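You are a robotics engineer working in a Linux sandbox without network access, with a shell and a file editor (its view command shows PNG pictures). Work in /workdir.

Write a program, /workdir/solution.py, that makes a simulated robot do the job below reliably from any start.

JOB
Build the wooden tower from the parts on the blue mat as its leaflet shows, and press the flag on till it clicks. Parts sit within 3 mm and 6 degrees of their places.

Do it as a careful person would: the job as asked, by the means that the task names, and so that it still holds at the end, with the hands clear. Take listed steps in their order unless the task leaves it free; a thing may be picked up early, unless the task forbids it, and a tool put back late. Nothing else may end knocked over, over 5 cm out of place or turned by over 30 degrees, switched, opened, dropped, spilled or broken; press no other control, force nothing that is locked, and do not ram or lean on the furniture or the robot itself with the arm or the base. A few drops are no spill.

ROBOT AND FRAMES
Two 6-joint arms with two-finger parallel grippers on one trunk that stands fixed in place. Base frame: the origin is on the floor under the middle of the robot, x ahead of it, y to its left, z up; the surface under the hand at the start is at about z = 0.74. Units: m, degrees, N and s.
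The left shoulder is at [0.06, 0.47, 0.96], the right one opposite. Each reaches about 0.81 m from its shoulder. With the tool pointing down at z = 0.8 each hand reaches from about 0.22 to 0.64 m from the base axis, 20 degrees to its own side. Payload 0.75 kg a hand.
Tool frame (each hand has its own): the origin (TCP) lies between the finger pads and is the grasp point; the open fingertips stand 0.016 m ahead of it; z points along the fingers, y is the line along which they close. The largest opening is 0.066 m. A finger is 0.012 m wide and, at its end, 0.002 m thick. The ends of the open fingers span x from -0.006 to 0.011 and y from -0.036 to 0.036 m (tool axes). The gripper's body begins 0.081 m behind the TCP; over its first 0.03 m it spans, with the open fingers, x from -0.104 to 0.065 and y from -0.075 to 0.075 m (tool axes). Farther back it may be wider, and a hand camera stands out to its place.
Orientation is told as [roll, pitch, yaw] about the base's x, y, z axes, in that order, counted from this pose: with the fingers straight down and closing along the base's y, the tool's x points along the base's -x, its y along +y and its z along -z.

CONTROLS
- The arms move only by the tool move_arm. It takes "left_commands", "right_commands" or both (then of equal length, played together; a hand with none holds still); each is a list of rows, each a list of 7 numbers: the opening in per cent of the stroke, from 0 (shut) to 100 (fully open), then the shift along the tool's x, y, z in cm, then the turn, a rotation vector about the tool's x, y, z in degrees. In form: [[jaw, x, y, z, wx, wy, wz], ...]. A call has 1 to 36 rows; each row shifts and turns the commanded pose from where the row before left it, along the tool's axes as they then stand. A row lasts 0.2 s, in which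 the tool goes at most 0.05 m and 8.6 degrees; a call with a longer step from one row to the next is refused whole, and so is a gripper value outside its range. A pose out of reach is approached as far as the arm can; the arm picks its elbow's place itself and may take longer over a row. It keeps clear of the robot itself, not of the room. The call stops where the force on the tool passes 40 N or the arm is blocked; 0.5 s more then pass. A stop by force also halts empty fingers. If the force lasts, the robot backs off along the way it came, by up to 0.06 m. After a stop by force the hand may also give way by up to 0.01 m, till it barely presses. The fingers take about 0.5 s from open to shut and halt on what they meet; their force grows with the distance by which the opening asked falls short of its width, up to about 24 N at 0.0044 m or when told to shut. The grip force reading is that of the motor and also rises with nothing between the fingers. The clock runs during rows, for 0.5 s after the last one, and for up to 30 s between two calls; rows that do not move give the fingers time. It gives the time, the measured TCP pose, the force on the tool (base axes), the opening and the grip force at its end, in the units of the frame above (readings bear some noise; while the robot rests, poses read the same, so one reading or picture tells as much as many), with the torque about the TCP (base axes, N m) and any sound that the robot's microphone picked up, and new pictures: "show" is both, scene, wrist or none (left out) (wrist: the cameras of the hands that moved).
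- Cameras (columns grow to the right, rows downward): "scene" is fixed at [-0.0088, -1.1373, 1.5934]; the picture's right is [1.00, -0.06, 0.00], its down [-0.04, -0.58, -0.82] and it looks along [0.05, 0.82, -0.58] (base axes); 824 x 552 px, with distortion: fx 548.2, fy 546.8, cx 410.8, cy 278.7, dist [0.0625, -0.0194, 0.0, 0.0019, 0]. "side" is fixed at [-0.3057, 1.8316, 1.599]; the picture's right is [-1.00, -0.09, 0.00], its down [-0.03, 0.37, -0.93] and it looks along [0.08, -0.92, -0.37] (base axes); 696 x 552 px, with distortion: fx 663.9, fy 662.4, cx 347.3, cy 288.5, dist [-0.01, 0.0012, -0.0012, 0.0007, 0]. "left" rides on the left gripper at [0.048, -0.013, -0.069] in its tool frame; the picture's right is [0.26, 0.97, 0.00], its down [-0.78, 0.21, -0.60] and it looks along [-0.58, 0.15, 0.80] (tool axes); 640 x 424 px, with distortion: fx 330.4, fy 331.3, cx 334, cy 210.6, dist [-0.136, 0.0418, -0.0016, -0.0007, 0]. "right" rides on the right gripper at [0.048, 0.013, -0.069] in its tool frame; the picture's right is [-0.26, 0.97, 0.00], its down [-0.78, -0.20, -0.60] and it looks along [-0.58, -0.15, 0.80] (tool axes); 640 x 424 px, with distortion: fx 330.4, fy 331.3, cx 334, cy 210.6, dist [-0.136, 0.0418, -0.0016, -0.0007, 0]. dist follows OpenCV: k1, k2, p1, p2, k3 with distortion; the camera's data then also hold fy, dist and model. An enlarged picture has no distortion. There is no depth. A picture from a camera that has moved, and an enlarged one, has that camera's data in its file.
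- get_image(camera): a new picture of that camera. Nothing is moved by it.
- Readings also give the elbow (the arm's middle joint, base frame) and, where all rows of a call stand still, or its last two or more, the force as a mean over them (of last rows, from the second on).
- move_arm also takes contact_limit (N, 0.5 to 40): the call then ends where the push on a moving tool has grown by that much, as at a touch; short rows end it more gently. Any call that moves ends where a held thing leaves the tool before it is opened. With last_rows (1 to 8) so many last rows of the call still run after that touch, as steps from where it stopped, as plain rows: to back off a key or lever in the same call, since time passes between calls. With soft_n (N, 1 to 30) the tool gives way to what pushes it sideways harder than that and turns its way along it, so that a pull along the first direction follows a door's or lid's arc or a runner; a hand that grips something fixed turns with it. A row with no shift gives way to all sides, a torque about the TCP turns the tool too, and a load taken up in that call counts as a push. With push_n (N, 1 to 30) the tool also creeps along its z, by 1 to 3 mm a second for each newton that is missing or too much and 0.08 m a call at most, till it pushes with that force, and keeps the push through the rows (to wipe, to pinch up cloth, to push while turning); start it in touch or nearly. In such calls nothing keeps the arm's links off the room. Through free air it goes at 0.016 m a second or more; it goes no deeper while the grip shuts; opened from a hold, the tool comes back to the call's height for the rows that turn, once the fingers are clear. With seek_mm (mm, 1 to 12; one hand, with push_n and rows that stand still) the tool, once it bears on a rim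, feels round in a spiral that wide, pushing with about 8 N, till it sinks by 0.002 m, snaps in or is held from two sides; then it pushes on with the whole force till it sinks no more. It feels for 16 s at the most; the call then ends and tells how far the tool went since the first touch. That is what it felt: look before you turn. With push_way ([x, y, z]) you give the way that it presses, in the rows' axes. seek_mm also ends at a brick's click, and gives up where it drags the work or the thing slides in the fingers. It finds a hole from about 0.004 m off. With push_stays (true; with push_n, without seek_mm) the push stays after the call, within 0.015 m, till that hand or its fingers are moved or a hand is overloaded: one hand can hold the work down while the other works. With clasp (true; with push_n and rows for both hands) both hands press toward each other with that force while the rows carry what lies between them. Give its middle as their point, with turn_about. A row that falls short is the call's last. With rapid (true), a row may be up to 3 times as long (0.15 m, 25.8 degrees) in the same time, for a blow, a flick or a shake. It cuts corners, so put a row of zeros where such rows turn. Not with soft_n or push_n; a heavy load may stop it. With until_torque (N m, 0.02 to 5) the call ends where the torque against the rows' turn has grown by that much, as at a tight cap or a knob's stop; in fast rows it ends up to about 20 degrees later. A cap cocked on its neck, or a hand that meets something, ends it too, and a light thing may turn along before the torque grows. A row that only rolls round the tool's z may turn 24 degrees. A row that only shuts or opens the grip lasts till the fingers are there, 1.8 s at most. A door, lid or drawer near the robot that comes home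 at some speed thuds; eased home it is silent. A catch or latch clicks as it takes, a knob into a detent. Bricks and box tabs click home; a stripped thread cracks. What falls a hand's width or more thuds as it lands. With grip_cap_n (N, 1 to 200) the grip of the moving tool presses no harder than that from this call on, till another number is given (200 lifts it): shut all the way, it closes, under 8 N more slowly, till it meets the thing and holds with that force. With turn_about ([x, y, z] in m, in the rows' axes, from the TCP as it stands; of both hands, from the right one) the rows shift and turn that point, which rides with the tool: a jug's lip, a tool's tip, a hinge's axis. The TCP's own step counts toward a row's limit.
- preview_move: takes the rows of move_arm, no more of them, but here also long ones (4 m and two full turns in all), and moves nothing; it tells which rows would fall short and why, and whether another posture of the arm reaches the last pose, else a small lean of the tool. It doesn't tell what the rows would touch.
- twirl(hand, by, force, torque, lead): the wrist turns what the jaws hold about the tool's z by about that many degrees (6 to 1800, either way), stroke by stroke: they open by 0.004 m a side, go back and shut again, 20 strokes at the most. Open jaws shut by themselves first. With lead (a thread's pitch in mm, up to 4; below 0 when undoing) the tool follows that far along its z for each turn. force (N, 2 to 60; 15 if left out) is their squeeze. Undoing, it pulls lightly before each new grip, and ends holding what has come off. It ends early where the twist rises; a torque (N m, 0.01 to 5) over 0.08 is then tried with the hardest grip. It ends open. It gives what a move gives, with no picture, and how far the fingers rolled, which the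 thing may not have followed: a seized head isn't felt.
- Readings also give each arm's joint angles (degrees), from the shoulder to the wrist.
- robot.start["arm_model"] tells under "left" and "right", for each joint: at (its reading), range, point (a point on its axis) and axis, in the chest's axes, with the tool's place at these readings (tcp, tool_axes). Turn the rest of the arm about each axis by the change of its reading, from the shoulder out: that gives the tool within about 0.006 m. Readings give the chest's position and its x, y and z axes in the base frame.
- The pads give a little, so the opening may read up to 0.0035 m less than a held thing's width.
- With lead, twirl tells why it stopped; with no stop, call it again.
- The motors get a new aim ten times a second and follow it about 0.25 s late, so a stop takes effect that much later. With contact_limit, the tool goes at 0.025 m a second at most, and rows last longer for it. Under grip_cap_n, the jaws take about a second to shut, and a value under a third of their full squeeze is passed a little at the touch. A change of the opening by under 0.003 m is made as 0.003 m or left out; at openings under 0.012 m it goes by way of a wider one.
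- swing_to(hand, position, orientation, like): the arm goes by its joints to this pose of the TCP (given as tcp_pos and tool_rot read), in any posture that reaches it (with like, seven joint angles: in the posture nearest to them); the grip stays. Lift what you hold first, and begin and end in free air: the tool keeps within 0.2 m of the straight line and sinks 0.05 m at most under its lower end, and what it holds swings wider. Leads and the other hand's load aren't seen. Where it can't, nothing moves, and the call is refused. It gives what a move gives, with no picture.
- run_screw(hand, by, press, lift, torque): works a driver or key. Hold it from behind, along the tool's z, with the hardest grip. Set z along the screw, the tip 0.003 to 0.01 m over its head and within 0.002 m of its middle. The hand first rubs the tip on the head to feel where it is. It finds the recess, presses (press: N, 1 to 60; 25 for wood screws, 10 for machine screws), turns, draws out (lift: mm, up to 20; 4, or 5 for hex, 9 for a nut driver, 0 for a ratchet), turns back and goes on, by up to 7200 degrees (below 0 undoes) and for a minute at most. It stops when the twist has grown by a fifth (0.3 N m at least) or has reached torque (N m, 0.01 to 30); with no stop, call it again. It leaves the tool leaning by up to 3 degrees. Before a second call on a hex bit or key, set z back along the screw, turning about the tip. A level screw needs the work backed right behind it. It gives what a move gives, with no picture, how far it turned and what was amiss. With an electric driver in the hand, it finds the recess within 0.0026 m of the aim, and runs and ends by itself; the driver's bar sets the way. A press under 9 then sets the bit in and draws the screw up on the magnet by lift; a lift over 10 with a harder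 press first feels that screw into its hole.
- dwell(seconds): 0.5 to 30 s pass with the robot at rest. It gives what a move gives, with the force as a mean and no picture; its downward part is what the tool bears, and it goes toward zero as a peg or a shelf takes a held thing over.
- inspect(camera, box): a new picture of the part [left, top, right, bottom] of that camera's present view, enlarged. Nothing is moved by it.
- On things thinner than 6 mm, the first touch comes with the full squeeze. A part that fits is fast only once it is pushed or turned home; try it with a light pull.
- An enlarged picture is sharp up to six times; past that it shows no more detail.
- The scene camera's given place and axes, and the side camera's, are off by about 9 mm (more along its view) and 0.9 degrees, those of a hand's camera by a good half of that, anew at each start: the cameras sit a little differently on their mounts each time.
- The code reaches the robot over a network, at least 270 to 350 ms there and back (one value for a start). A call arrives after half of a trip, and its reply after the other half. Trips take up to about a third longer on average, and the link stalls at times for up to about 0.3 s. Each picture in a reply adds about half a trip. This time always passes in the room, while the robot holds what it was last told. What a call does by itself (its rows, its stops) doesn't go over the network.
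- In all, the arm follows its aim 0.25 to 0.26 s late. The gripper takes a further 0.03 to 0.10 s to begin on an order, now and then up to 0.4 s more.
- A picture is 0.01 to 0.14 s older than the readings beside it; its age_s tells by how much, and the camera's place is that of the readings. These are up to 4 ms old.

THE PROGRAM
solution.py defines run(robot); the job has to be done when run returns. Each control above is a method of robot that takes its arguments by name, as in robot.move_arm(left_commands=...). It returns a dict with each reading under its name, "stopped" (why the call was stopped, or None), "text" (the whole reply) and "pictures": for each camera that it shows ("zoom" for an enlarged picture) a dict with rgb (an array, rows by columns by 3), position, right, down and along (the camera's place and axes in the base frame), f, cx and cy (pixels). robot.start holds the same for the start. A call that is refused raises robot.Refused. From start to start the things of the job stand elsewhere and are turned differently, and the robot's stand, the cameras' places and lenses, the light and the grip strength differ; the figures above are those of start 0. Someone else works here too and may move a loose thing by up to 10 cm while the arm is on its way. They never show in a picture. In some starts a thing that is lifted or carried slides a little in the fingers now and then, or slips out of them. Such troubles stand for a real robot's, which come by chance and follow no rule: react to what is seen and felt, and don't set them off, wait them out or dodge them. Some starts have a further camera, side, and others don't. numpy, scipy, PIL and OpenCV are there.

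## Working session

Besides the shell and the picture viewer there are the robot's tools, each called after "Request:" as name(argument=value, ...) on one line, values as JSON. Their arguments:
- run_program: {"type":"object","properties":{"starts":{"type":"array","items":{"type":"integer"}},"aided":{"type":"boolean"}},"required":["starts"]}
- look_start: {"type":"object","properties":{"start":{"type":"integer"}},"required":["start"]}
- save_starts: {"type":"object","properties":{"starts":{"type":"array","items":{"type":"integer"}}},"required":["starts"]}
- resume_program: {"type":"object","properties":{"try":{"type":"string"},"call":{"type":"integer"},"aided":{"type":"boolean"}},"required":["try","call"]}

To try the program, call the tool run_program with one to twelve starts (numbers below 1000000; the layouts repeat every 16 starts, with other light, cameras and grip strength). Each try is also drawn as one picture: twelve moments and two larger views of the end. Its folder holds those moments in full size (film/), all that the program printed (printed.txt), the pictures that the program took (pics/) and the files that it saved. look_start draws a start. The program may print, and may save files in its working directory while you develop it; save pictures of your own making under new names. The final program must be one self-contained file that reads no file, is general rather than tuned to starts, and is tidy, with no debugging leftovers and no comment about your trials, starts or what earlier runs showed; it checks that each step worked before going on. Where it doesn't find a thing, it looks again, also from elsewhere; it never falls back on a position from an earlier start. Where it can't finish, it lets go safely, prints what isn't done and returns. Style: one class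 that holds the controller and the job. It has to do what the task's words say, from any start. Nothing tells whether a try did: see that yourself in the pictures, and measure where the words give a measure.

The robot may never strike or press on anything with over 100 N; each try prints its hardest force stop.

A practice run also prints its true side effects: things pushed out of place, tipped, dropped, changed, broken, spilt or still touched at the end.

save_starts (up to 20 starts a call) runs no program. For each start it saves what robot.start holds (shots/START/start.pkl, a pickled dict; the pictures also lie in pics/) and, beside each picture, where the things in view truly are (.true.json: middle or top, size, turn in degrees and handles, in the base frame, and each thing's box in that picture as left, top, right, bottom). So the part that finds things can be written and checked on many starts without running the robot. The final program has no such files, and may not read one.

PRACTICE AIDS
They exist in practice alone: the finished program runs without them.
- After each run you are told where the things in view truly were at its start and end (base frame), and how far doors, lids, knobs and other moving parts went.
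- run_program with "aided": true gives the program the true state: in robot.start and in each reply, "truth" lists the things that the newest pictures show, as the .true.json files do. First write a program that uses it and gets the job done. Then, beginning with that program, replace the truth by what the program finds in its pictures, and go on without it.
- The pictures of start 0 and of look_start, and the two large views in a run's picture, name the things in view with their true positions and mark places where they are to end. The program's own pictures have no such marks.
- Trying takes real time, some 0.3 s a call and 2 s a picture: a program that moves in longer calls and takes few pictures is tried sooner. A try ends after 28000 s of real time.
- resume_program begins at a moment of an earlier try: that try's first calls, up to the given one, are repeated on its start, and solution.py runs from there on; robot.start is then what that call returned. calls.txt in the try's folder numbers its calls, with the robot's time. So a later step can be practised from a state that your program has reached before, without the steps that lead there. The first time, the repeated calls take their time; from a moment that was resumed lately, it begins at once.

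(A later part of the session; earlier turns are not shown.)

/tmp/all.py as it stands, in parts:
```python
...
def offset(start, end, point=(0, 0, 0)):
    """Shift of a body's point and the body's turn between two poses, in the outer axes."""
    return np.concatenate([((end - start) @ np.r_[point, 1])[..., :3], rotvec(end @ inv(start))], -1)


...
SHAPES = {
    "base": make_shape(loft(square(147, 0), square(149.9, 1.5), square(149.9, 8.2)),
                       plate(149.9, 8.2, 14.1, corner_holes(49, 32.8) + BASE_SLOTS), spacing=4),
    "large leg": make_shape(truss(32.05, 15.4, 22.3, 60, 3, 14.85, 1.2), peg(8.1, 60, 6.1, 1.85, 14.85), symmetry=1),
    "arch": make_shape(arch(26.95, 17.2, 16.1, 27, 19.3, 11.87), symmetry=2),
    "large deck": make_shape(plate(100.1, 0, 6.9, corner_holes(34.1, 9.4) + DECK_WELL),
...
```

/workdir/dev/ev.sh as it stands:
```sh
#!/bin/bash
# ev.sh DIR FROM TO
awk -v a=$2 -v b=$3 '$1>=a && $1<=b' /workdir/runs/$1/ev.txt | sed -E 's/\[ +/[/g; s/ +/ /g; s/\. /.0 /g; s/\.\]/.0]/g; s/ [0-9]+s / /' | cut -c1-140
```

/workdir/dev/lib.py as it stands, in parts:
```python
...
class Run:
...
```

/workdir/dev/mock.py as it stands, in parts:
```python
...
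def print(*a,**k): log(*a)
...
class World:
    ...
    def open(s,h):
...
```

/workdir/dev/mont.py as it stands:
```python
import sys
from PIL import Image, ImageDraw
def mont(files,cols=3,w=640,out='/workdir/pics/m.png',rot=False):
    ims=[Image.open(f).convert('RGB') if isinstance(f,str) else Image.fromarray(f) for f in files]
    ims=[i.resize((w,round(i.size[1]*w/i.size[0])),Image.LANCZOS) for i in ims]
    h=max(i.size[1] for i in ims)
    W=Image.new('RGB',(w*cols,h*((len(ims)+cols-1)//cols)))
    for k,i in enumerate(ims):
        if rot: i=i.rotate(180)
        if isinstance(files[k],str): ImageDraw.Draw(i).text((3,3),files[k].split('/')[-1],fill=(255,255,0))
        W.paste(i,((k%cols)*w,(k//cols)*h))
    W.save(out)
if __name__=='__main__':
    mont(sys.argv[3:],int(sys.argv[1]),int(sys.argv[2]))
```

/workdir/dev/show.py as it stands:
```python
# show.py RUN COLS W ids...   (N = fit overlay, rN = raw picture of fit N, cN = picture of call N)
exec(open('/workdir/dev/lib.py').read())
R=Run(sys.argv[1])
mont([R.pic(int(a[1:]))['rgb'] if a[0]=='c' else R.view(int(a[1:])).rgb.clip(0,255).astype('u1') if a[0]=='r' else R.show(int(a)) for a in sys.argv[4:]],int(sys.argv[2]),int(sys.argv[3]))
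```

```bash
cd /workdir && python3 dev/show.py 25.52 2 600 182 c410 && sed -n 1,252p src/c_vision.py
```

```text
# ---------------------------------------------------------------- matching shapes to pictures
#
# A body is a pair of a shape and its pose. A spread holds the standard deviations
# of a pose: three of the shape's centre and three of its turn, in the base's axes.


def make_view(picture, camera, cover=()):
    """A picture without distortion, the camera's pose, and the bodies that hide things in it."""
    rgb, focal, middle = picture["rgb"], picture["f"], np.array([picture["cx"], picture["cy"]])
    if "dist" in picture:
        lens, ideal = (np.array([[focal, 0, middle[0]], [0, fy, middle[1]], [0, 0, 1]]) for fy in (picture["fy"], focal))
        maps = cv2.initUndistortRectifyMap(lens, np.array(picture["dist"]), None, ideal, rgb.shape[1::-1], cv2.CV_32FC1)
        rgb = cv2.remap(rgb, *maps, cv2.INTER_CUBIC)
    return Record(rgb=rgb.astype("f4"), focal=focal, middle=middle, size=np.array(rgb.shape[1::-1]),
                  camera=camera, eye=camera[:3, 3], cover=list(cover), filtered={})


def moved(view, by):
    """The same picture, with the camera and the cover moved by a pose."""
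    camera = by @ view.camera
    return Record(**{**vars(view), "camera": camera, "eye": camera[:3, 3], "cover": [(s, by @ t) for s, t in view.cover]})


def project(view, points):
    """Pixels of points, and the points in the camera's axes."""
    local = (points - view.eye) @ view.camera[:3, :3]
    return local[..., :2] / np.maximum(local[..., 2:], 1) * view.focal + view.middle, local


def in_picture(view, pixels, margin=4):
    return ((pixels > margin) & (pixels < view.size - 1 - margin)).all(-1)


def pixels_per_mm(view, point):
    return view.focal / max(project(view, point)[1][2], 20)


def silhouette(view, bodies):
    mask = np.zeros(view.rgb.shape[:2], np.uint8)
    for shape, at in bodies:
        for solid in shape.solids:
            pixels = project(view, apply(at, solid))[0].clip(-9000, 9000)
            cv2.fillConvexPoly(mask, cv2.convexHull(pixels.round().astype(np.int32)), 1)
    return mask


def hidden(points, eye, bodies):
    """Which of the points the bodies hide from the eye."""
    out, rays, lengths = np.zeros(len(points), bool), unit(eye - points), np.linalg.norm(eye - points, axis=1)
    for shape, at in bodies:
        centre = centre_of(shape, at) - eye
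        near = np.flatnonzero(~out & (centre @ centre - (rays @ centre) ** 2 < shape.radius ** 2))
        if len(near):
            planes = np.swapaxes(shape.planes, 0, 1) @ inv(at)
            closing = planes[..., :3] @ rays[near].T + 1e-9
            reach = (planes @ np.r_[eye, 1] + 0.02)[..., None] / closing
            enters, leaves = np.where(closing > 0, reach, 0).max(0), np.where(closing < 0, reach, 1e4).min(0)
            out[near] = (enters.clip(0) < np.minimum(leaves, lengths[near] - 0.5)).any(0)
    return out


def facing(shape, at, eye):
    """Indices of the edge points that would show if nothing stood before them."""
    first, second = (shape.normals * unit(apply(inv(at), eye[None]) - shape.points)).sum(2)
    return np.flatnonzero(np.select([shape.kind == PRINTED, shape.kind == OUTLINE],
                                    [first > 0.22, first * second < 0], np.maximum(first, second) > 0.02))


def edge_points(view, bodies, cover=None):
    """The edge points of the bodies in the picture; with a cover, only those that nothing hides."""
    points, along, kind = [], [], []
    for shape, at in bodies:
        index = facing(shape, at, view.eye)
        points.append(apply(at, shape.points[index]))
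        along.append(shape.along[index] @ at[:3, :3].T)
        kind.append(shape.kind[index])
    points, along, kind = map(np.concatenate, (points, along, kind))
    if cover is not None:
        keep = in_picture(view, project(view, points)[0])
        keep[keep] = ~hidden(points[keep], view.eye, bodies + cover)
        points, along, kind = points[keep], along[keep], kind[keep]
    pixels, local = project(view, points)
    run = (project(view, points + 0.01 * along)[0] - pixels) / 0.01
    normal, scale = unit(run[:, ::-1] * [1, -1]), view.focal / np.maximum(local[:, 2:], 1)
    slope = (np.c_[normal, -(normal * (pixels - view.middle)).sum(1) / view.focal] * scale) @ view.camera[:3, :3].T
    return Record(points=points, along=along, pixels=pixels, normal=normal, slope=slope, printed=kind == PRINTED,
                  weight=np.minimum(1, np.linalg.norm(run, axis=1) / scale[:, 0]))


def derivatives(view, blur):
    """The colours' two slopes and the brightness's three curvatures, relative to the light nearby."""
    if blur not in view.filtered:
        smooth = cv2.GaussianBlur(view.rgb, (0, 0), blur)
        light = cv2.blur(smooth, (int(4 * blur) * 2 + 1,) * 2) + 25
        grey = smooth[..., :2].mean(2)
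        bends = np.dstack([cv2.Sobel(grey, -1, *order, scale=blur ** 2 / 4) for order in ((2, 0), (1, 1), (0, 2))])
        view.filtered[blur] = [cv2.Sobel(smooth, -1, *order, scale=blur / 8) / light for order in ((1, 0), (0, 1))]
        view.filtered[blur].append(bends / light[..., :2].mean(2, keepdims=True))
    return view.filtered[blur]


def edge_offers(view, edges, reach):
    """For each edge point, the offsets and strengths of the best like-running edges of the picture near it."""
    blur = 1.2 if reach < 12 else 2.4
    steps = np.arange(-int(2 * reach / blur) - 1, int(2 * reach / blur) + 2) * blur / 2
    normal = edges.normal[:, None, None]
    taps = (edges.pixels[:, None, None] + steps[:, None, None] * normal
            + np.array([[-2], [0], [2]]) * blur * normal[..., ::-1] * [1, -1])
    gx, gy, bend = (cv2.remap(layer, taps.astype("f4").reshape(len(taps), -1, 2), None, cv2.INTER_LINEAR)
                    .reshape(len(taps), -1, 3, 3).mean(2) for layer in derivatives(view, blur))
    a, b = edges.normal.T[..., None]
    xx, xy, yy = np.moveaxis(bend, 2, 0)
    printed = edges.printed[:, None]
    across = np.where(printed, xx * a * a + 2 * xy * a * b + yy * b * b,
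                      np.linalg.norm(gx * a[..., None] + gy * b[..., None], axis=2))
    astray = np.where(printed, abs(xx * b * b - 2 * xy * a * b + yy * a * a) + abs((yy - xx) * a * b + xy * (a * a - b * b)),
                      np.linalg.norm(gy * a[..., None] - gx * b[..., None], axis=2))
    before, here, after = across[:, :-2], across[:, 1:-1], across[:, 2:]
    peak = (here > before) & (here >= after)
    offsets = steps[1:-1] + peak * blur / 4 * (before - after) / np.minimum(before + after - 2 * here, -1e-9)
    strength = np.maximum(across - 1.5 * astray, 0)[:, 1:-1] * peak
    strength = strength ** 2 / (strength ** 2 + 0.02 ** 2) * np.sqrt(strength / (strength.max(1, keepdims=True) + 1e-9))
    best = np.argsort(-strength, 1)[:, :4]
    return np.take_along_axis(offsets, best, 1), np.take_along_axis(strength, best, 1)


def agree(offsets, strength, expected, width):
    """The offset that each edge point most likely has, and the belief that it has been found at all."""
    belief = strength * np.exp(-0.5 * ((offsets - expected[:, None]) / width) ** 2)
    total = belief.sum(1)
    return (belief * offsets).sum(1) / (total + 1e-9), total / (total + 0.15)


def fit(view, shape, guess, spread, widths=(3, 2, 1.4, 1, 1), start=None, cover=(), attached=()):
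    """Lays a shape's edges, and those of the bodies attached to it, onto the picture's.

    The result holds the pose, the share of the visible edges that were found (score),
    the share of its near side that is visible (seen) and the weight of the evidence (information).
    """
    at, prior = guess if start is None else start, np.diag(np.asarray(spread, float) ** -2)
    for width in widths:
        bodies = [(shape, at)] + [(s, at @ t) for s, t in attached]
        edges = edge_points(view, bodies, view.cover + list(cover))
        if len(edges.points) < 8:
            return Record(pose=at, score=0.0, seen=0, information=0 * prior)
        offers = edge_offers(view, edges, 3 * width)
        slope = np.c_[edges.slope, np.cross(edges.points - centre_of(shape, at), edges.slope)]
        pull, step = prior @ offset(at, guess, shape.centre), np.zeros(6)
        for _ in range(5):
            offsets, belief = agree(*offers, slope @ step, width)
            weighted = slope.T * belief * edges.weight * 0.4 / width ** 2
            step = np.linalg.solve(weighted @ slope + prior, weighted @ offsets + pull)
        at = nudge(at, step, shape.centre)
    score = np.average(agree(*offers, slope @ step, 1.0)[1], weights=edges.weight)
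    showing = ~hidden(edge_points(view, bodies).points, view.eye, bodies)
    return Record(pose=at, score=score, seen=len(slope) / showing.sum(), information=weighted @ slope)


def edge_likeness(view, slack):
    """For eight directions, how much each pixel looks like lying within slack of such an edge."""
    if ("likeness", slack) not in view.filtered:
        gx, gy, _ = derivatives(view, 1.2)
        covered = cv2.dilate(silhouette(view, view.cover), np.ones((9, 9))) > 0
        layers = []
        for a, b in zip(np.cos(np.arange(8) * np.pi / 8).tolist(), np.sin(np.arange(8) * np.pi / 8).tolist()):
            edge = (np.linalg.norm(gx * a + gy * b, axis=2) - 2 * np.linalg.norm(gy * a - gx * b, axis=2)).clip(0) ** 2
            edge = cv2.dilate(edge / (edge + 0.03 ** 2), cv2.getStructuringElement(cv2.MORPH_ELLIPSE, (slack | 1,) * 2))
            layers.append(np.where(covered, 0.2, cv2.GaussianBlur(edge, (0, 0), slack / 2.5)))
        view.filtered["likeness", slack] = np.pad(layers, ((0, 0), (1, 1), (1, 1)), constant_values=0.2)
    return view.filtered["likeness", slack]


def rate(view, edges, shifts, slack, motion=np.eye(4)):
    """A quick score of edge points that are moved by a pose and then by each of many small shifts."""
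    if not len(edges.points):
        return np.zeros(len(shifts))
    some = np.linspace(0, len(edges.points) - 1, min(90, len(edges.points))).astype(int)
    pixels, local = project(view, apply(motion, edges.points[some] + [0 * edges.along[some], edges.along[some]]))
    run = pixels[1] - pixels[0]
    layer = np.round(np.arctan2(-run[:, 0], run[:, 1]) * 8 / np.pi).astype(np.int32) % 8
    x, y, z = local[0].T[:, None].astype("f4") + (shifts @ view.camera[:3, :3]).T[..., None].astype("f4")
    column, row = ((v / z * float(view.focal) + float(mid + 1.5)).astype(np.int32).clip(0, int(size) + 1)
                   for v, mid, size in zip((x, y), view.middle, view.size))
    layers = edge_likeness(view, slack)
    return layers.take((layer * layers.shape[1] + row) * layers.shape[2] + column).mean(1)


def search(view, shape, guess, spread, cover=(), attached=(), tries=3):
    """Like fit, for a guess that may be too far off for the nearest edges to be the right ones."""
    scale = pixels_per_mm(view, centre_of(shape, guess))
    pitch = np.clip(max(spread[:3]) / 3, 3 / scale, 10 / scale)

    def around(deviations, step):
        steps = grid(*(np.arange(-n, n + 1) for n in (2.5 * np.array(deviations) / step).astype(int))) * step
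        steps = steps[np.linalg.norm(steps / deviations, axis=1) < 2.8]
        return steps, 0.005 * ((steps / deviations) ** 2).sum(1)

    (shifts, shift_cost), found = around(spread[:3], pitch), []
    edges = edge_points(view, [(shape, guess)] + [(s, guess @ t) for s, t in attached], list(cover))
    for turn, turn_cost in zip(*around(spread[3:], max(2 * pitch / shape.radius, max(spread[3:]) / 4))):
        at = nudge(guess, np.r_[0, 0, 0, turn], shape.centre)
        scores = rate(view, edges, shifts, int(np.ceil(pitch * scale / 2) * 2 - 1), at @ inv(guess)) - shift_cost
        found += [(scores[k] - turn_cost, shifts[k], at) for k in np.argsort(-scores)[:tries]]
    starts = [guess] + [pose(shift) @ at for _, shift, at in sorted(found, key=lambda entry: -entry[0])[:tries]]
    widths = np.geomspace(max(2.0, 0.5 * pitch * scale), 1, 5)
    return max((fit(view, shape, guess, spread, widths, at, cover, attached) for at in starts), key=lambda f: f.score)


def refit(view, shape, guess, usual, disturbed, cover, enough):
    """Like search within the usual spread. If that scores less than enough, a clearly better pose in the wider one."""
    near = search(view, shape, guess, usual, cover)
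    far = near if near.score > enough or near.seen < 0.2 else search(view, shape, guess, disturbed, cover)
    return far if far.score > near.score + 0.055 else near


def wooden(view, shape, at):
    """Whether a fair share of a body has the colour of wood, or of brass."""
    red, green, blue = view.rgb[silhouette(view, [(shape, at)]) > 0].T
    return np.mean((red > 1.08 * green) & (green > 1.08 * blue)) > 0.25


def overlap(one, other):
    """Whether two parts share too much room for both to be there."""
    return any(within(a.shape, apply(inv(a.pose) @ b.pose, b.shape.points), 0.8).mean() > 0.15
               for a, b in ((one, other), (other, one)))


def candidates(view, shape, rests, middle, reach, level, count):
    """The likeliest poses of a shape that rests within reach of the middle; level gives the height below it."""
    scale = pixels_per_mm(view, middle)
    pitch = max(3.6 / scale, shape.radius / 20, 1.5)
    spots = grid(*[np.arange(-reach, reach, pitch)] * 2, [0]) + middle
    spots[:, 2] = level(spots)
    spots = spots[in_picture(view, project(view, spots + shape.centre[2] * Z)[0], 12)]
    span = span_of(shape, np.eye(4))
    turns = [spin(Z, yaw) @ rest for rest in rests for yaw in (
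        np.arange(0, 2 * np.pi / len(shape.alike), 2 * pitch / span) if rest[2, 2] > 0.99 else
        np.arange(0, 2 * np.pi, 2 * pitch / shape.radius))]
    tiles = np.round((spots - middle) / 150) @ [100, 1, 0]
    best, which, found = np.zeros(len(spots)), np.zeros(len(spots), int), []
    for inside in (tiles == tile for tile in np.unique(tiles)):
        centre = spots[inside].mean(0)
        scores = [rate(view, edge_points(view, [(shape, pose(centre) @ turn)]), spots[inside] - centre, int(pitch * scale) | 1)
                  for turn in turns]
        best[inside], which[inside] = np.max(scores, 0), np.argmax(scores, 0)
    while len(found) < count and best.any():
        k = best.argmax()
        found.append(pose(spots[k]) @ turns[which[k]])
        best[np.linalg.norm(spots - spots[k], axis=1) < 0.5 * span] = 0
    return found
```

View /workdir/pics/m.png

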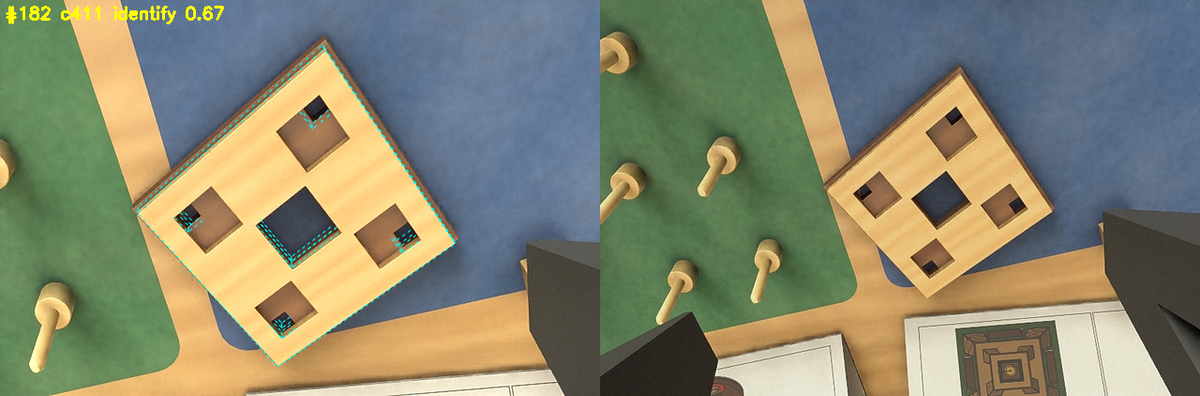

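```bash
cd /workdir && for d in runs/025_*; do echo "== $d"; grep -v "^real" $d/printed.txt | cut -c1-100; awk '/ insert /{n++; m=0; ins=1} ins&&/mv miss/{m++} ins&&/-> (True|False)/{printf "%d%s ", m, ($NF=="False"?"F":""); ins=0} END{print ""}' $d/ev.txt; done
```

```text
== runs/025_start49
Setback: the flag is not where it was
The tower is built and the flag has clicked home.
6 7 5 5 6 5 9 9 5 5 5 8 6 6 9 6 5 5 5 5 
== runs/025_start50
A flag does not sit in its seat.
Not in the tower: flag
6 6 6 9 7 5 6 6 6 6 9 7 6 5 6 9 8 5 7 5 
== runs/025_start52
Setback: the large deck has slipped out
Stopped: there is no way to carry the large deck
Not in the tower: large deck, small leg, small leg, small leg, small leg, small deck, wide shaft, mi
22 8 6 7 11 9 32F 7 11 
== runs/025_start54
The tower is built and the flag has clicked home.
7 7 5 5 8 6 6 8 5 9 5 5 28F 16 7 6 5 7 10 7 11 
== runs/025_start56
A large leg does not sit in its seat.
Stopped: a large leg is nowhere to be seen
Not in the tower: large leg, large deck, small leg, small leg, small leg, small leg, small deck, wid
6 5 9 8 6 35F 30F 31F 16 6 16 
== runs/025_start57
A flag does not sit in its seat.
Not in the tower: flag
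9 5 7 7 8 9 6 5 5 9 5 15 6 9 5 9 6 22F 7 7 9 
== runs/025_start58
A flag does not sit in its seat.
Not in the tower: flag
6 6 5 5 9 5 8 10 8 6 5 8 7 5 5 5 9 8 6 11 
== runs/025_start59
Setback: the middle shaft is not where it was
Setback: the middle shaft has slipped out
The tower is built and the flag has clicked home.
7 10 5 7 7 5 27 20 5 9 29 9 7 5 9 6 6 5 6 9 
== runs/025_start60
Setback: the large leg is not where it was
A large leg does not sit in its seat.
A arch does not sit in its seat.
A flag does not sit in its seat.
Setback: the flag is not where it was
A flag does not sit in its seat.
Not in the tower: flag
5 26 7 9 5 15 12 5 8 9 10 5 10 6 8 6 5 6 12 5 6 14 5 5 5 5 13 5 6 7 10 12 8 5 10 9 
== runs/025_start61
Setback: the small leg cannot be seated as it is held
Setback: the small deck has slipped out
Setback: the dome is not as it was in the fingers
The tower is built and the flag has clicked home.
7 9 5 5 5 10 10 6 6 6 9 6 17 7 8 8 7 9 11 23 30 9 6 
== runs/025_start62
The tower is built and the flag has clicked home.
6 10 8 5 8 7 30F 16 9 6 9 7 6 10 6 5 9 13 10 6 8 
== runs/025_start63
Setback: the dome's hole does not show
The tower is built and the flag has clicked home.
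7 10 9 6 10 6 5 6 6 5 14 8 8 6 5 10 7 7 9 9 9 
```

```bash
cd /workdir && grep -n "does not\|RAISE\|CHECKPOINT" runs/025_start60/ev.txt | awk '{$2="";print}' | cut -c1-110 | sed -n 1,80p
```

```text
1:0  CHECKPOINT 0 built 0 missing
10:81  CHECKPOINT 1 built 0 missing []
31:100  CHECKPOINT 2 built 0 missing []
48:114  CHECKPOINT 3 built 0 missing []
66:131  CHECKPOINT 4 built 0 missing []
78:142  CHECKPOINT 5 built 0 missing []
102:161  CHECKPOINT 6 built 1 missing []
148:202  CHECKPOINT 7 built 2 missing []
152:204  RAISE RuntimeError('the large leg is not where it was')
153:204  CHECKPOINT 8 built 2 missing ['large leg']
157:209  CHECKPOINT 9 built 2 missing ['large leg']
159:213  CHECKPOINT 10 built 2 missing []
183:231  CHECKPOINT 11 built 3 missing []
213:255  CHECKPOINT 12 built 4 missing []
217:260  CHECKPOINT 13 built 4 missing []
266:300  CHECKPOINT 14 built 5 missing []
296:325  CHECKPOINT 15 built 6 missing []
319:342  CHECKPOINT 16 built 7 missing []
344:362  CHECKPOINT 17 built 8 missing []
359:379  CHECKPOINT 18 built 7 missing []
385:399  CHECKPOINT 19 built 8 missing []
389:405  CHECKPOINT 20 built 8 missing []
416:426  CHECKPOINT 21 built 9 missing []
420:432  CHECKPOINT 22 built 9 missing []
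445:452  CHECKPOINT 23 built 10 missing []
472:473  CHECKPOINT 24 built 11 missing []
499:494  CHECKPOINT 25 built 12 missing []
524:513  CHECKPOINT 26 built 13 missing []
528:518  CHECKPOINT 27 built 13 missing []
552:537  CHECKPOINT 28 built 14 missing []
556:542  CHECKPOINT 29 built 14 missing []
580:560  CHECKPOINT 30 built 15 missing []
586:572  CHECKPOINT 31 built 15 missing []
615:595  CHECKPOINT 32 built 16 missing []
621:607  CHECKPOINT 33 built 16 missing []
650:630  CHECKPOINT 34 built 17 missing []
656:642  CHECKPOINT 35 built 17 missing []
680:660  CHECKPOINT 36 built 18 missing []
686:672  CHECKPOINT 37 built 18 missing []
723:700  CHECKPOINT 38 built 19 missing []
729:711  CHECKPOINT 39 built 19 missing []
763:739  CHECKPOINT 40 built 20 missing []
787:775  CHECKPOINT 41 built 7 missing ['flag']
791:821  CHECKPOINT 42 built 7 missing []
807:835  CHECKPOINT 43 built 7 missing []
822:848  CHECKPOINT 44 built 7 missing []
841:865  CHECKPOINT 45 built 7 missing []
858:879  CHECKPOINT 46 built 7 missing []
875:894  CHECKPOINT 47 built 7 missing []
894:910  CHECKPOINT 48 built 7 missing []
915:928  CHECKPOINT 49 built 7 missing []
933:943  CHECKPOINT 50 built 7 missing []
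952:961  CHECKPOINT 51 built 7 missing []
969:976  CHECKPOINT 52 built 7 missing []
986:991  CHECKPOINT 53 built 7 missing []
1008:1008  CHECKPOINT 54 built 8 missing []
1012:1013  CHECKPOINT 55 built 8 missing []
1036:1031  CHECKPOINT 56 built 9 missing []
1040:1036  CHECKPOINT 57 built 9 missing []
1065:1056  CHECKPOINT 58 built 10 missing []
1087:1073  CHECKPOINT 59 built 11 missing []
1117:1097  CHECKPOINT 60 built 12 missing []
1139:1114  CHECKPOINT 61 built 13 missing []
1143:1119  CHECKPOINT 62 built 13 missing []
1167:1137  CHECKPOINT 63 built 14 missing []
1171:1142  CHECKPOINT 64 built 14 missing []
1196:1161  CHECKPOINT 65 built 15 missing []
1202:1172  CHECKPOINT 66 built 15 missing []
1230:1194  CHECKPOINT 67 built 16 missing []
1236:1205  CHECKPOINT 68 built 16 missing []
1266:1229  CHECKPOINT 69 built 17 missing []
1272:1240  CHECKPOINT 70 built 17 missing []
1298:1260  CHECKPOINT 71 built 18 missing []
1304:1271  CHECKPOINT 72 built 18 missing []
1337:1295  CHECKPOINT 73 built 19 missing []
1343:1306  CHECKPOINT 74 built 19 missing []
1363:1324  RAISE RuntimeError('the flag is not where it was')
1364:1324  CHECKPOINT 75 built 19 missing ['flag']
1370:1336  CHECKPOINT 76 built 19 missing ['flag']
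1372:1339  CHECKPOINT 77 built 19 missing []
```

```bash
cd /workdir && dev/ev.sh 025_start60 342 400 | grep -v "mv miss" ; dev/ev.sh 025_start60 728 835 | cut -c1-120
```

```text
342 #155 leave_seated search arch sc 0.83 seen 0.87 [-0.2 -0.2 1.0 -0.4 -0.3 -0.2]
342 CHECKPOINT 16 built 7 missing []
342 pick left arch at [645.0 448.0] tilt 1 effort 2.5
344 #156 check search arch sc 0.80 seen 0.90 [2.7 0.8 1.6 -0.3 -0.4 0.2]
347 seat left arch 
347 sight left arch [-60.0 0.0 8.0] y90.0
350 #157 check_held refit arch sc 0.81 seen 0.56 [-0.0 0.7 -0.3 0.8 0.1 0.7]
350 #158 sight search base sc 0.51 seen 0.41 [0.8 -0.8 0.6 -0.1 0.1 -0.1]
350 #159 sight search base sc 0.82 seen 0.18 [0.2 0.1 -0.1 0.0 -0.0 -0.0 ]
350 -> [362.5 -0.4 748.6] y-178.4
350 insert left [362.5 -0.4 748.6] y-178.4 6
358 -> True
359 #160 check_held refit arch sc 0.81 seen 0.38 [-0.1 -0.0 -0.3 0.1 0.0 0.3]
359 leave_seated left
362 #161 leave_seated search arch sc 0.80 seen 0.75 [-0.5 0.0 -0.1 0.0 -0.7 0.3]
362 CHECKPOINT 17 built 8 missing []
362 audit
364 #162 examine search base sc 0.65 seen 0.98 [-0.8 1.8 -2.2 0.3 -0.4 0.3]
364 #164 examine refit large leg sc 0.80 seen 1.00 [-2.7 -3.8 3.1 9.1 -12.3 7.1]
367 #172 examine search base sc 0.66 seen 0.98 [-0.9 -0.4 -0.8 -0.7 -0.2 -0.4]
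367 #174 examine refit large leg sc 0.77 seen 0.95 [-3.6 -3.4 3.1 8.6 -13.1 7.9]
367 #178 examine refit arch sc 0.54 seen 0.46 [0.1 0.3 -0.2 0.2 0.0 0.0 ]
370 #182 examine search base sc 0.68 seen 1.00 [-0.5 1.9 -1.1 0.1 -0.0 0.0 ]
370 #184 examine refit large leg sc 0.80 seen 1.00 [-3.1 -3.4 3.3 8.6 -12.9 7.7]
373 #192 examine search base sc 0.69 seen 1.00 [-1.2 1.2 -1.3 -0.7 -0.3 -0.3]
373 #194 examine refit large leg sc 0.79 seen 1.00 [-3.4 -3.4 3.5 8.7 -12.7 7.5]
376 #202 examine search base sc 0.65 seen 0.99 [-0.5 1.1 -0.7 0.2 -0.4 0.3]
376 #204 examine refit large leg sc 0.78 seen 1.00 [-2.9 -4.0 2.6 9.3 -12.4 7.2]
379 #212 examine search base sc 0.67 seen 0.99 [-1.0 0.6 -0.2 -0.6 0.1 -0.4]
379 #214 examine refit large leg sc 0.79 seen 0.91 [-2.3 -3.9 1.0 8.7 -12.8 8.2]
379 CHECKPOINT 18 built 7 missing []
379 pick right large leg at [332.0 89.0] tilt 32 effort 5.3
381 #222 check search large leg sc 0.81 seen 1.00 [-0.1 0.7 1.3 -0.6 0.2 -0.9]
384 seat right large leg 
384 sight right large leg [49.0 49.0 8.0] y180.0
386 #223 check_held refit large leg sc 0.77 seen 0.96 [0.3 1.0 0.2 1.1 -0.2 -0.8]
386 #224 sight search base sc 0.78 seen 0.51 [-0.7 1.1 -0.2 -0.2 -0.0 -0.2]
386 #225 sight search base sc 0.80 seen 0.34 [-0.1 -0.2 0.1 0.1 0.0 0.1]
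386 -> [309.6 108.0 747.8] y-88.6
386 insert right [309.6 108.0 747.8] y-88.6 6
395 -> True
396 #226 check_held refit large leg sc 0.80 seen 0.96 [-0.0 0.0 -0.1 0.1 -0.0 0.3]
396 leave_seated right
399 #227 leave_seated search large leg sc 0.79 seen 0.99 [-0.3 0.6 -0.1 -0.4 0.0 0.0 ]
399 CHECKPOINT 19 built 8 missing []
399 audit
728 mv miss [1.2 -1.0 2.8 0.7 0.5 -0.1] F [-1.7, 0.0, 2.6] w 12.9
729 mv miss [1.9 -0.8 6.5 0.8 0.1 -0.1] F [3.1, 2.9, 8.4] w 12.9
730 mv miss [1.9 0.4 1.1 0.0 0.4 -0.2] F [3.6, 2.6, -4.3] w 12.9
731 mv miss [1.3 -0.4 -3.6 -0.4 0.1 -0.1] F [13.1, 10.2, 0.6] w 12.9
732 mv miss [-0.2 0.3 -1.3 0.1 0.3 0.2] F [2.1, 1.0, -4.3] w 12.9
733 mv miss [0.7 0.5 2.6 0.3 0.0 -0.1] F [9.9, 8.7, 0.3] w 12.9
734 mv miss [2.1 0.2 0.7 0.6 0.7 -0.4] F [8.2, 7.6, 6.2] w 12.9
735 mv miss [-0.2 1.3 5.8 1.1 0.6 -0.2] F [0.2, -0.4, 6.7] w 12.9
735 -> True
736 #616 check_held refit flag sc 0.82 seen 0.95 [0.1 0.0 -0.2 0.0 0.1 -0.0 ]
736 leave_seated right
737 !! ['heard: thud'] None
739 #617 leave_seated search flag sc 0.24 seen 1.00 [1.1 -1.4 0.9 -0.6 1.1 -0.4]
739 CHECKPOINT 40 built 20 missing []
739 audit
742 #618 examine search base sc 0.75 seen 0.75 [0.9 -3.5 -2.0 0.1 0.1 0.6]
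745 #634 examine search base sc 0.74 seen 0.74 [-0.0 -4.6 -1.0 -0.6 0.1 0.2]
745 #642 examine refit arch sc 0.76 seen 0.78 [3.4 0.2 1.2 -0.9 9.5 -0.1]
748 #650 examine search base sc 0.75 seen 0.78 [0.2 -2.9 -1.3 0.0 0.4 0.4]
748 #664 examine refit small leg sc 0.63 seen 0.32 [2.1 3.9 -3.1 -1.5 6.2 1.0 ]
751 #666 examine search base sc 0.76 seen 0.77 [-0.1 -3.3 -1.0 -0.6 0.2 0.3]
751 #674 examine refit arch sc 0.48 seen 0.82 [-4.5 -0.5 2.3 0.7 9.7 1.4]
754 #682 examine search base sc 0.75 seen 0.74 [0.5 -4.1 -1.6 0.0 0.1 0.5]
757 #698 examine search base sc 0.74 seen 0.76 [0.3 -4.3 -0.1 -0.7 0.1 0.3]
757 #706 examine refit arch sc 0.79 seen 0.84 [3.2 0.6 1.5 -1.1 9.7 0.6]
760 #714 examine search base sc 0.69 seen 0.48 [1.6 -3.8 -2.4 -0.3 0.1 0.2]
760 #720 examine refit flag sc 0.28 seen 1.00 [-0.7 -0.2 0.8 -0.7 0.1 0.5]
763 #721 examine search base sc 0.70 seen 0.47 [-0.7 -3.6 -1.2 -0.9 0.1 0.3]
763 #727 examine refit flag sc 0.33 seen 0.98 [-2.7 4.3 -4.1 7.4 -0.2 -4.0 ]
766 #728 examine search base sc 0.70 seen 0.50 [0.5 -2.2 -1.5 -0.1 0.4 0.4]
766 #734 examine refit flag sc 0.34 seen 1.00 [0.6 6.4 -1.5 8.1 5.3 1.4]
769 #735 examine search base sc 0.71 seen 0.53 [-0.3 -2.6 -0.3 -0.8 0.1 0.3]
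769 #741 examine refit flag sc 0.34 seen 1.00 [-2.2 4.3 -3.4 8.3 -6.8 -4.7]
772 #742 examine search base sc 0.68 seen 0.54 [0.9 -4.5 -2.5 -0.3 0.1 0.3]
772 #748 examine refit flag sc 0.26 seen 0.96 [3.3 0.9 -4.1 9.2 0.6 -2.5]
775 #749 examine search base sc 0.69 seen 0.49 [0.0 -2.5 0.0 -0.8 0.1 0.3]
775 #755 examine refit flag sc 0.33 seen 0.93 [-3.8 0.3 -6.4 6.7 -3.3 7.1]
775 CHECKPOINT 41 built 7 missing ['flag']
775 find_missing
785 #763 review search arch sc 0.75 seen 0.80 [1.1 -3.7 -0.1 -0.1 0.7 -0.1]
802 #770 review search dome sc 0.82 seen 1.00 [1.3 -2.2 0.2 0.2 -0.0 -0.2]
821 CHECKPOINT 42 built 7 missing []
821 move_away dome
821 pick left dome at [361.0 61.0] tilt 10 effort 1.4
822 mv miss [-1.3 -0.2 -0.5 -0.1 -0.1 0.1] F [7.7, 0.9, 3.8] w 65.9
823 mv miss [2.1 0.3 -0.3 0.2 -0.1 0.2] F [-7.3, 10.1, -4.8] w 28.9
824 #784 check search dome sc 0.81 seen 1.00 [0.6 0.2 0.2 -0.3 -0.1 0.1]
825 mv miss [2.0 -1.8 0.8 -0.1 -0.3 0.2] F [9.8, -13.0, 3.5] w 28.9
826 mv miss [1.3 -0.2 0.5 -0.2 -0.1 0.3] F [9.5, -12.8, 3.9] w 28.9
827 set_down left [390.0 230.0 740.0] y180.0
829 mv miss [1.4 -2.5 1.7 -0.2 -0.2 0.2] F [1.4, -2.2, 3.9] w 17.9
830 #785 check_held refit dome sc 0.79 seen 0.92 [-1.7 1.3 0.2 -0.2 -0.3 0.0 ]
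831 mv miss [-0.0 -1.4 -1.8 0.0 0.1 0.6] F [0.5, -0.2, 4.3] w 17.9
832 mv miss [0.3 -1.5 2.8 0.0 0.1 0.1] F [-0.4, -1.0, 11.1] w 17.9
832 release left
834 mv miss [0.5 1.4 -0.1 0.2 0.3 -0.2] F [-0.8, 2.0, -6.2] w 28.9
835 #786 check search dome sc 0.78 seen 1.00 [-0.5 0.0 0.1 0.5 0.3 0.4]
835 CHECKPOINT 43 built 7 missing []
835 move_away cabin
835 pick left cabin at [360.0 63.0] tilt 10 effort 0.7
```

```bash
cd /workdir && cat > /tmp/t2.py <<'E'
exec(open('/workdir/dev/lib.py').read())
R=Run('25.61')
last={}
for i,(n,kw,r) in enumerate(R.L):
    for t in r.get('truth') or []:
        if 'arch' in t['name'] and t['centre'][2]>0.765 and abs(t['centre'][0]-0.38)<0.11 and abs(t['centre'][1]-0.02)<0.12:
            key=t['name']+str(np.round(np.array(t['centre'][:2])*25))
            v=(tuple(t['centre']),t.get('tilt'),t.get('yaw'))
            if last.get(key)!=v and t['centre'][2]<0.78: print(i,t['name'],v); last[key]=v
E
python3 /tmp/t2.py | head -60; for s in 49 50 54 57 58 59 60 61 62 63; do echo "== $s"; awk '/seat (left|right) flag/{f=1} f&&/leave_seated search|RAISE/{print; f=0} f&&/mv miss/{l=$0} f&&/-> True/{print l}' runs/025_start$s/ev.txt | sed -E 's/ +/ /g' | cut -c1-120; done
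```

```text
269 tower arch ((0.356, 0.08, 0.772), 1, -1.0)
270 tower arch ((0.356, 0.08, 0.769), 0, -1.0)
291 tower arch ((0.294, 0.021, 0.779), 0, 88.0)
292 tower arch ((0.294, 0.021, 0.775), 0, 89.0)
293 tower arch ((0.295, 0.02, 0.77), 1, 89.0)
294 tower arch ((0.295, 0.02, 0.769), 0, 89.0)
315 tower arch ((0.354, -0.039, 0.776), 0, 0.0)
316 tower arch ((0.355, -0.038, 0.775), 1, 0.0)
317 tower arch ((0.354, -0.04, 0.779), 1, 0.0)
318 tower arch ((0.354, -0.04, 0.775), 1, 0.0)
319 tower arch ((0.354, -0.041, 0.774), 3, 0.0)
320 tower arch ((0.354, -0.04, 0.77), 2, -1.0)
321 tower arch ((0.355, -0.04, 0.77), 2, -1.0)
322 tower arch ((0.355, -0.04, 0.769), 0, -1.0)
339 tower arch ((0.415, 0.02, 0.774), 2, -90.0)
340 tower arch ((0.415, 0.021, 0.774), 4, -90.0)
341 tower arch ((0.415, 0.02, 0.773), 7, -90.0)
343 tower arch ((0.415, 0.02, 0.772), 7, -90.0)
479 tower arch ((0.296, 0.02, 0.769), 0, 89.0)
487 tower arch ((0.356, 0.079, 0.769), 0, -1.0)
488 tower arch ((0.355, -0.041, 0.769), 0, -1.0)
489 tower arch ((0.415, 0.019, 0.772), 7, -90.0)
582 tower arch ((0.415, 0.02, 0.772), 7, -90.0)
585 tower arch ((0.416, 0.02, 0.772), 7, -90.0)
587 tower arch ((0.355, -0.04, 0.769), 0, -1.0)
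616 tower arch ((0.356, 0.08, 0.769), 0, -1.0)
689 tower arch ((0.356, 0.079, 0.769), 0, -1.0)
690 tower arch ((0.355, -0.041, 0.769), 0, -1.0)
691 tower arch ((0.357, 0.079, 0.769), 0, -1.0)
691 tower arch ((0.416, 0.019, 0.772), 7, -90.0)
693 tower arch ((0.356, -0.041, 0.769), 0, -1.0)
== 49
652 1777s mv miss [ 0.3 0.5 1.2 0.4 0.6 -0.5] F [3.3, 2.5, 4.7] w 12.9
656 1782s #573 leave_seated search flag sc 0.80 seen 0.96 [-0.7 1.1 0.6 -0.4 -0.1 0.2]
== 50
588 1598s mv miss [-0.5 0.4 1.5 0.1 0.2 -0. ] F [1.1, -0.4, 3.6] w 12.9
592 1603s #489 leave_seated search flag sc 0.80 seen 1.00 [-0.6 0.7 0.8 -0.5 -0.5 0.1]
== 54
688 1782s mv miss [-1.4 0.9 1. 0.1 0.2 -0. ] F [-0.9, -0.7, 6.0] w 12.9
692 1786s #546 leave_seated search flag sc 0.81 seen 1.00 [-0.5 0.7 -0.1 0.1 -0.5 0. ]
== 57
676 1729s mv miss [-0.8 0.3 2.3 0.2 0.2 0.3] F [1.3, 0.8, 4.9] w 12.9
680 1733s #535 leave_seated search flag sc 0.81 seen 1.00 [-0.2 0.6 -0.9 -0.2 -0.3 0.2]
== 58
683 1779s mv miss [-0.3 0.2 3.2 0.5 -0. 0.2] F [0.2, -1.6, 6.3] w 12.9
687 1783s #524 leave_seated search flag sc 0.79 seen 0.77 [-0.7 1.7 0.1 -0.6 0.5 -1.1]
== 59
747 1948s mv miss [ 0.2 2.2 2.2 0.1 -0.7 0.2] F [-3.6, 9.7, 0.1] w 13.0
751 1953s #594 leave_seated search flag sc 0.76 seen 0.95 [ 0.6 -1.8 -0. 0. 0.3 -0.1]
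== 60
735 1895s mv miss [-0.2 1.3 5.8 1.1 0.6 -0.2] F [0.2, -0.4, 6.7] w 12.9
739 1899s #617 leave_seated search flag sc 0.24 seen 1.00 [ 1.1 -1.4 0.9 -0.6 1.1 -0.4]
1359 3715s mv miss [ 0.8 3.9 4.5 0.4 -0.3 1. ] F [0.3, 0.0, 5.1] w 12.9
1372 3740s mv miss [ 1.8 0.8 3.9 0.3 -0.6 0.3] F [1.6, 2.7, 4.7] w 12.9
1376 3744s #1268 leave_seated search flag sc 0.76 seen 0.83 [-0. 0.5 -0.5 -0.5 -0.3 2.2]
== 61
834 2200s mv miss [-0.9 0.6 3.7 0.5 -0.4 0.2] F [9.2, 8.6, 1.3] w 13.0
838 2205s #637 leave_seated search flag sc 0.76 seen 0.91 [0.1 1.7 0.2 0.7 0.7 2.4]
== 62
682 1788s mv miss [ 0.7 1.5 3.5 0.4 -0.5 0.5] F [0.9, 4.5, 6.6] w 13.0
686 1792s #517 leave_seated search flag sc 0.79 seen 0.84 [ 0.3 -0. 0.1 -0. 0.4 0.3]
== 63
739 1903s mv miss [-0.4 1.7 1.4 0.7 -0. -0.2] F [5.3, 6.0, 5.2] w 13.0
743 1908s #591 leave_seated search flag sc 0.80 seen 1.00 [-0.4 -0.1 -0.1 -0.4 -0.2 0.2]
```

```bash
cd /workdir && dev/ev.sh 025_start61 333 365; cat > /tmp/t3.py <<'E'
exec(open('/workdir/dev/lib.py').read())
R=Run('25.61')
for k,f in enumerate(R.fits):
    if f.ctx=='examine' and f.kind=='refit' and f.shape is SHAPES['arch'] and f.guess[0,3]*0==0 and f.i<480:
        print(k,f.i,f.guess[:3,3].round(),'%.2f %.2f'%(f.r.score,f.r.seen),(offset(f.guess,f.r.pose)*U).round(1))
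E
python3 /tmp/t3.py
```

```text
333 seat left arch 
333 sight left arch [60.0 -0.0 8.0] y-90.0
335 #117 check_held refit arch sc 0.68 seen 0.58 [0.1 -0.6 -0.8 -0.5 -0.1 0.7]
335 #118 sight search base sc 0.63 seen 0.40 [-0.4 1.4 0.1 0.2 -0.1 0.4]
335 #119 sight search base sc 0.79 seen 0.17 [0.1 0.0 -0.1 0.0 -0.0 -0.3]
335 -> [420.7 17.6 748.1] y-90.6
335 insert left [420.7 17.6 748.1] y-90.6 6
336 mv miss [-3.4 -0.3 -1.4 0.1 0.0 -0.2] F [-10.9, 13.2, 1.6] w 11.3
337 mv miss [-0.2 0.4 -0.1 -0.1 -0.1 -0.2] F [-7.5, 7.5, 2.1] w 11.3
338 mv miss [0.5 -0.2 0.1 -0.1 -0.2 -0.0 ] F [-6.3, 7.1, 1.6] w 11.3
339 mv miss [-0.1 -0.9 2.0 -0.2 0.1 0.2] F [-7.5, 9.7, 7.6] w 11.3
340 mv miss [0.0 0.3 2.7 -0.4 -0.0 0.1] F [-5.2, 4.6, 6.9] w 11.2
341 mv miss [0.2 -2.0 5.1 -0.4 -0.1 0.2] F [-10.7, 12.8, 8.3] w 11.2
341 -> True
342 #120 check_held refit arch sc 0.61 seen 0.54 [1.8 0.1 0.1 0.7 0.3 0.3]
342 leave_seated left
345 #121 leave_seated search arch sc 0.74 seen 0.80 [-0.4 0.6 0.7 0.6 0.0 0.7]
345 CHECKPOINT 17 built 8 missing []
345 audit
347 #122 examine search base sc 0.69 seen 0.99 [0.6 -0.0 -0.0 0.0 0.2 -0.5]
347 #131 examine refit arch sc 0.60 seen 0.49 [0.4 0.4 -0.2 -0.2 -0.2 0.3]
350 #132 examine search base sc 0.73 seen 0.99 [0.6 -1.0 0.7 0.0 -0.1 -0.4]
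350 #140 examine refit arch sc 0.69 seen 0.54 [0.4 1.9 1.9 0.9 0.9 1.1]
350 CHECKPOINT 18 built 8 missing []
350 pick right large deck at [562.0 -242.0] tilt 0 effort 0.9
351 mv miss [-1.6 -2.2 -1.9 0.1 0.5 -0.3] F [-9.9, -5.5, 2.3] w 47.0
352 #142 check search large deck sc 0.76 seen 0.66 [-0.3 -1.0 -0.6 -0.2 -0.2 0.0 ]
353 mv miss [-1.6 0.3 -2.3 -0.1 0.2 -0.1] F [0.4, 0.4, 1.3] w 47.0
354 mv miss [-0.8 1.7 1.6 0.1 0.1 -0.0 ] F [-12.7, -4.7, 3.0] w 47.0
355 mv miss [0.1 0.5 0.1 0.2 -0.1 0.1] F [-2.0, 0.1, 1.9] w 47.0
356 seat right large deck 
356 sight right large deck [0.0 0.0 68.0] y90.0
358 #143 check_held refit large deck sc 0.82 seen 0.57 [0.3 0.1 2.5 -1.6 0.1 0.0 ]
358 #144 sight search base sc 0.74 seen 0.26 [0.4 -1.3 -0.2 0.2 -0.3 -0.4]
358 #145 sight search large leg sc 0.75 seen 0.31 [0.1 0.0 0.1 0.2 -0.1 -0.1]
358 -> [360.7 17.0 807.8] y89.0
358 insert right [360.7 17.0 807.8] y89.0 6
359 mv miss [-1.5 1.7 -0.8 0.1 0.1 -0.2] F [9.3, 15.2, -3.3] w 36.3
360 mv miss [-0.7 0.6 -0.0 0.0 0.0 0.4] F [0.0, 1.3, 2.7] w 36.3
361 mv miss [-0.9 0.4 1.2 -0.0 0.1 -0.1] F [0.5, 1.0, 2.6] w 36.3
362 mv miss [-0.2 0.3 -1.3 0.1 -0.2 -0.1] F [0.1, -0.7, 1.3] w 36.3
363 mv miss [0.4 0.8 0.7 0.3 -0.3 -0.1] F [-0.7, 0.6, 1.5] w 36.3
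364 mv miss [0.6 0.7 2.6 0.3 -0.3 -0.1] F [-0.9, 0.5, 5.6] w 36.3
364 -> True
365 #146 check_held refit large deck sc 0.83 seen 0.55 [-0.0 -0.0 0.1 -0.0 -0.0 -0.0 ]
365 leave_seated right
128 347 [ 0. 60.  8.] 0.76 0.76 [ 0.1 -0.  -0.  -0.2 -0.2  0.1]
129 347 [-60.   0.   8.] 0.77 0.78 [ 0.1 -0.3  0.  -0.1 -0.5 -0.4]
130 347 [60. -0.  8.] 0.70 0.54 [1.6 0.9 1.2 0.4 0.1 1. ]
131 347 [  0. -60.   8.] 0.60 0.49 [ 0.4  0.3 -0.2 -0.2 -0.2  0.3]
138 350 [ 0. 60.  8.] 0.70 0.50 [-0.2  0.2 -0.1  0.2 -0.  -0. ]
139 350 [-60.   0.   8.] 0.81 0.78 [ 0.1 -0.1 -0.3  0.2 -0.2 -0.5]
140 350 [60. -0.  8.] 0.69 0.54 [0.  2.3 1.9 0.9 0.9 1.1]
141 350 [  0. -60.   8.] 0.78 0.78 [ 0.3  0.2  0.2  0.1 -0.1  0. ]
154 371 [ 0. 60.  8.] 0.78 0.76 [ 0.1  0.   0.1 -0.1 -0.2  0. ]
155 371 [-60.   0.   8.] 0.78 0.78 [-0.1 -0.2  0.2 -0.  -0.5 -0.1]
156 371 [60. -0.  8.] 0.00 0.00 [0. 0. 0. 0. 0. 0.]
157 371 [  0. -60.   8.] 0.00 0.00 [0. 0. 0. 0. 0. 0.]
165 374 [ 0. 60.  8.] 0.00 0.00 [0. 0. 0. 0. 0. 0.]
166 374 [-60.   0.   8.] 0.80 0.75 [ 0.1 -0.3 -0.3  0.  -0.4 -0.4]
167 374 [60. -0.  8.] 0.00 0.00 [0. 0. 0. 0. 0. 0.]
168 374 [  0. -60.   8.] 0.76 0.78 [ 0.2  0.2  0.1  0.3 -0.   0.1]
201 458 [ 0. 60.  8.] 0.75 0.77 [-0.2  0.1 -0.1 -0.5  0.   0.3]
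202 458 [-60.   0.   8.] 0.77 0.77 [ 0.  -0.2  0.1 -0.3 -0.5 -0.3]
203 458 [60. -0.  8.] 0.00 0.00 [0. 0. 0. 0. 0. 0.]
204 458 [  0. -60.   8.] 0.00 0.00 [0. 0. 0. 0. 0. 0.]
215 461 [ 0. 60.  8.] 0.00 0.00 [0. 0. 0. 0. 0. 0.]
216 461 [-60.   0.   8.] 0.80 0.77 [ 0.  -0.2 -0.2 -0.1 -0.5 -0.5]
217 461 [60. -0.  8.] 0.00 0.00 [0. 0. 0. 0. 0. 0.]
218 461 [  0. -60.   8.] 0.75 0.78 [ 0.3  0.3  0.3 -0.  -0.1 -0.1]
```

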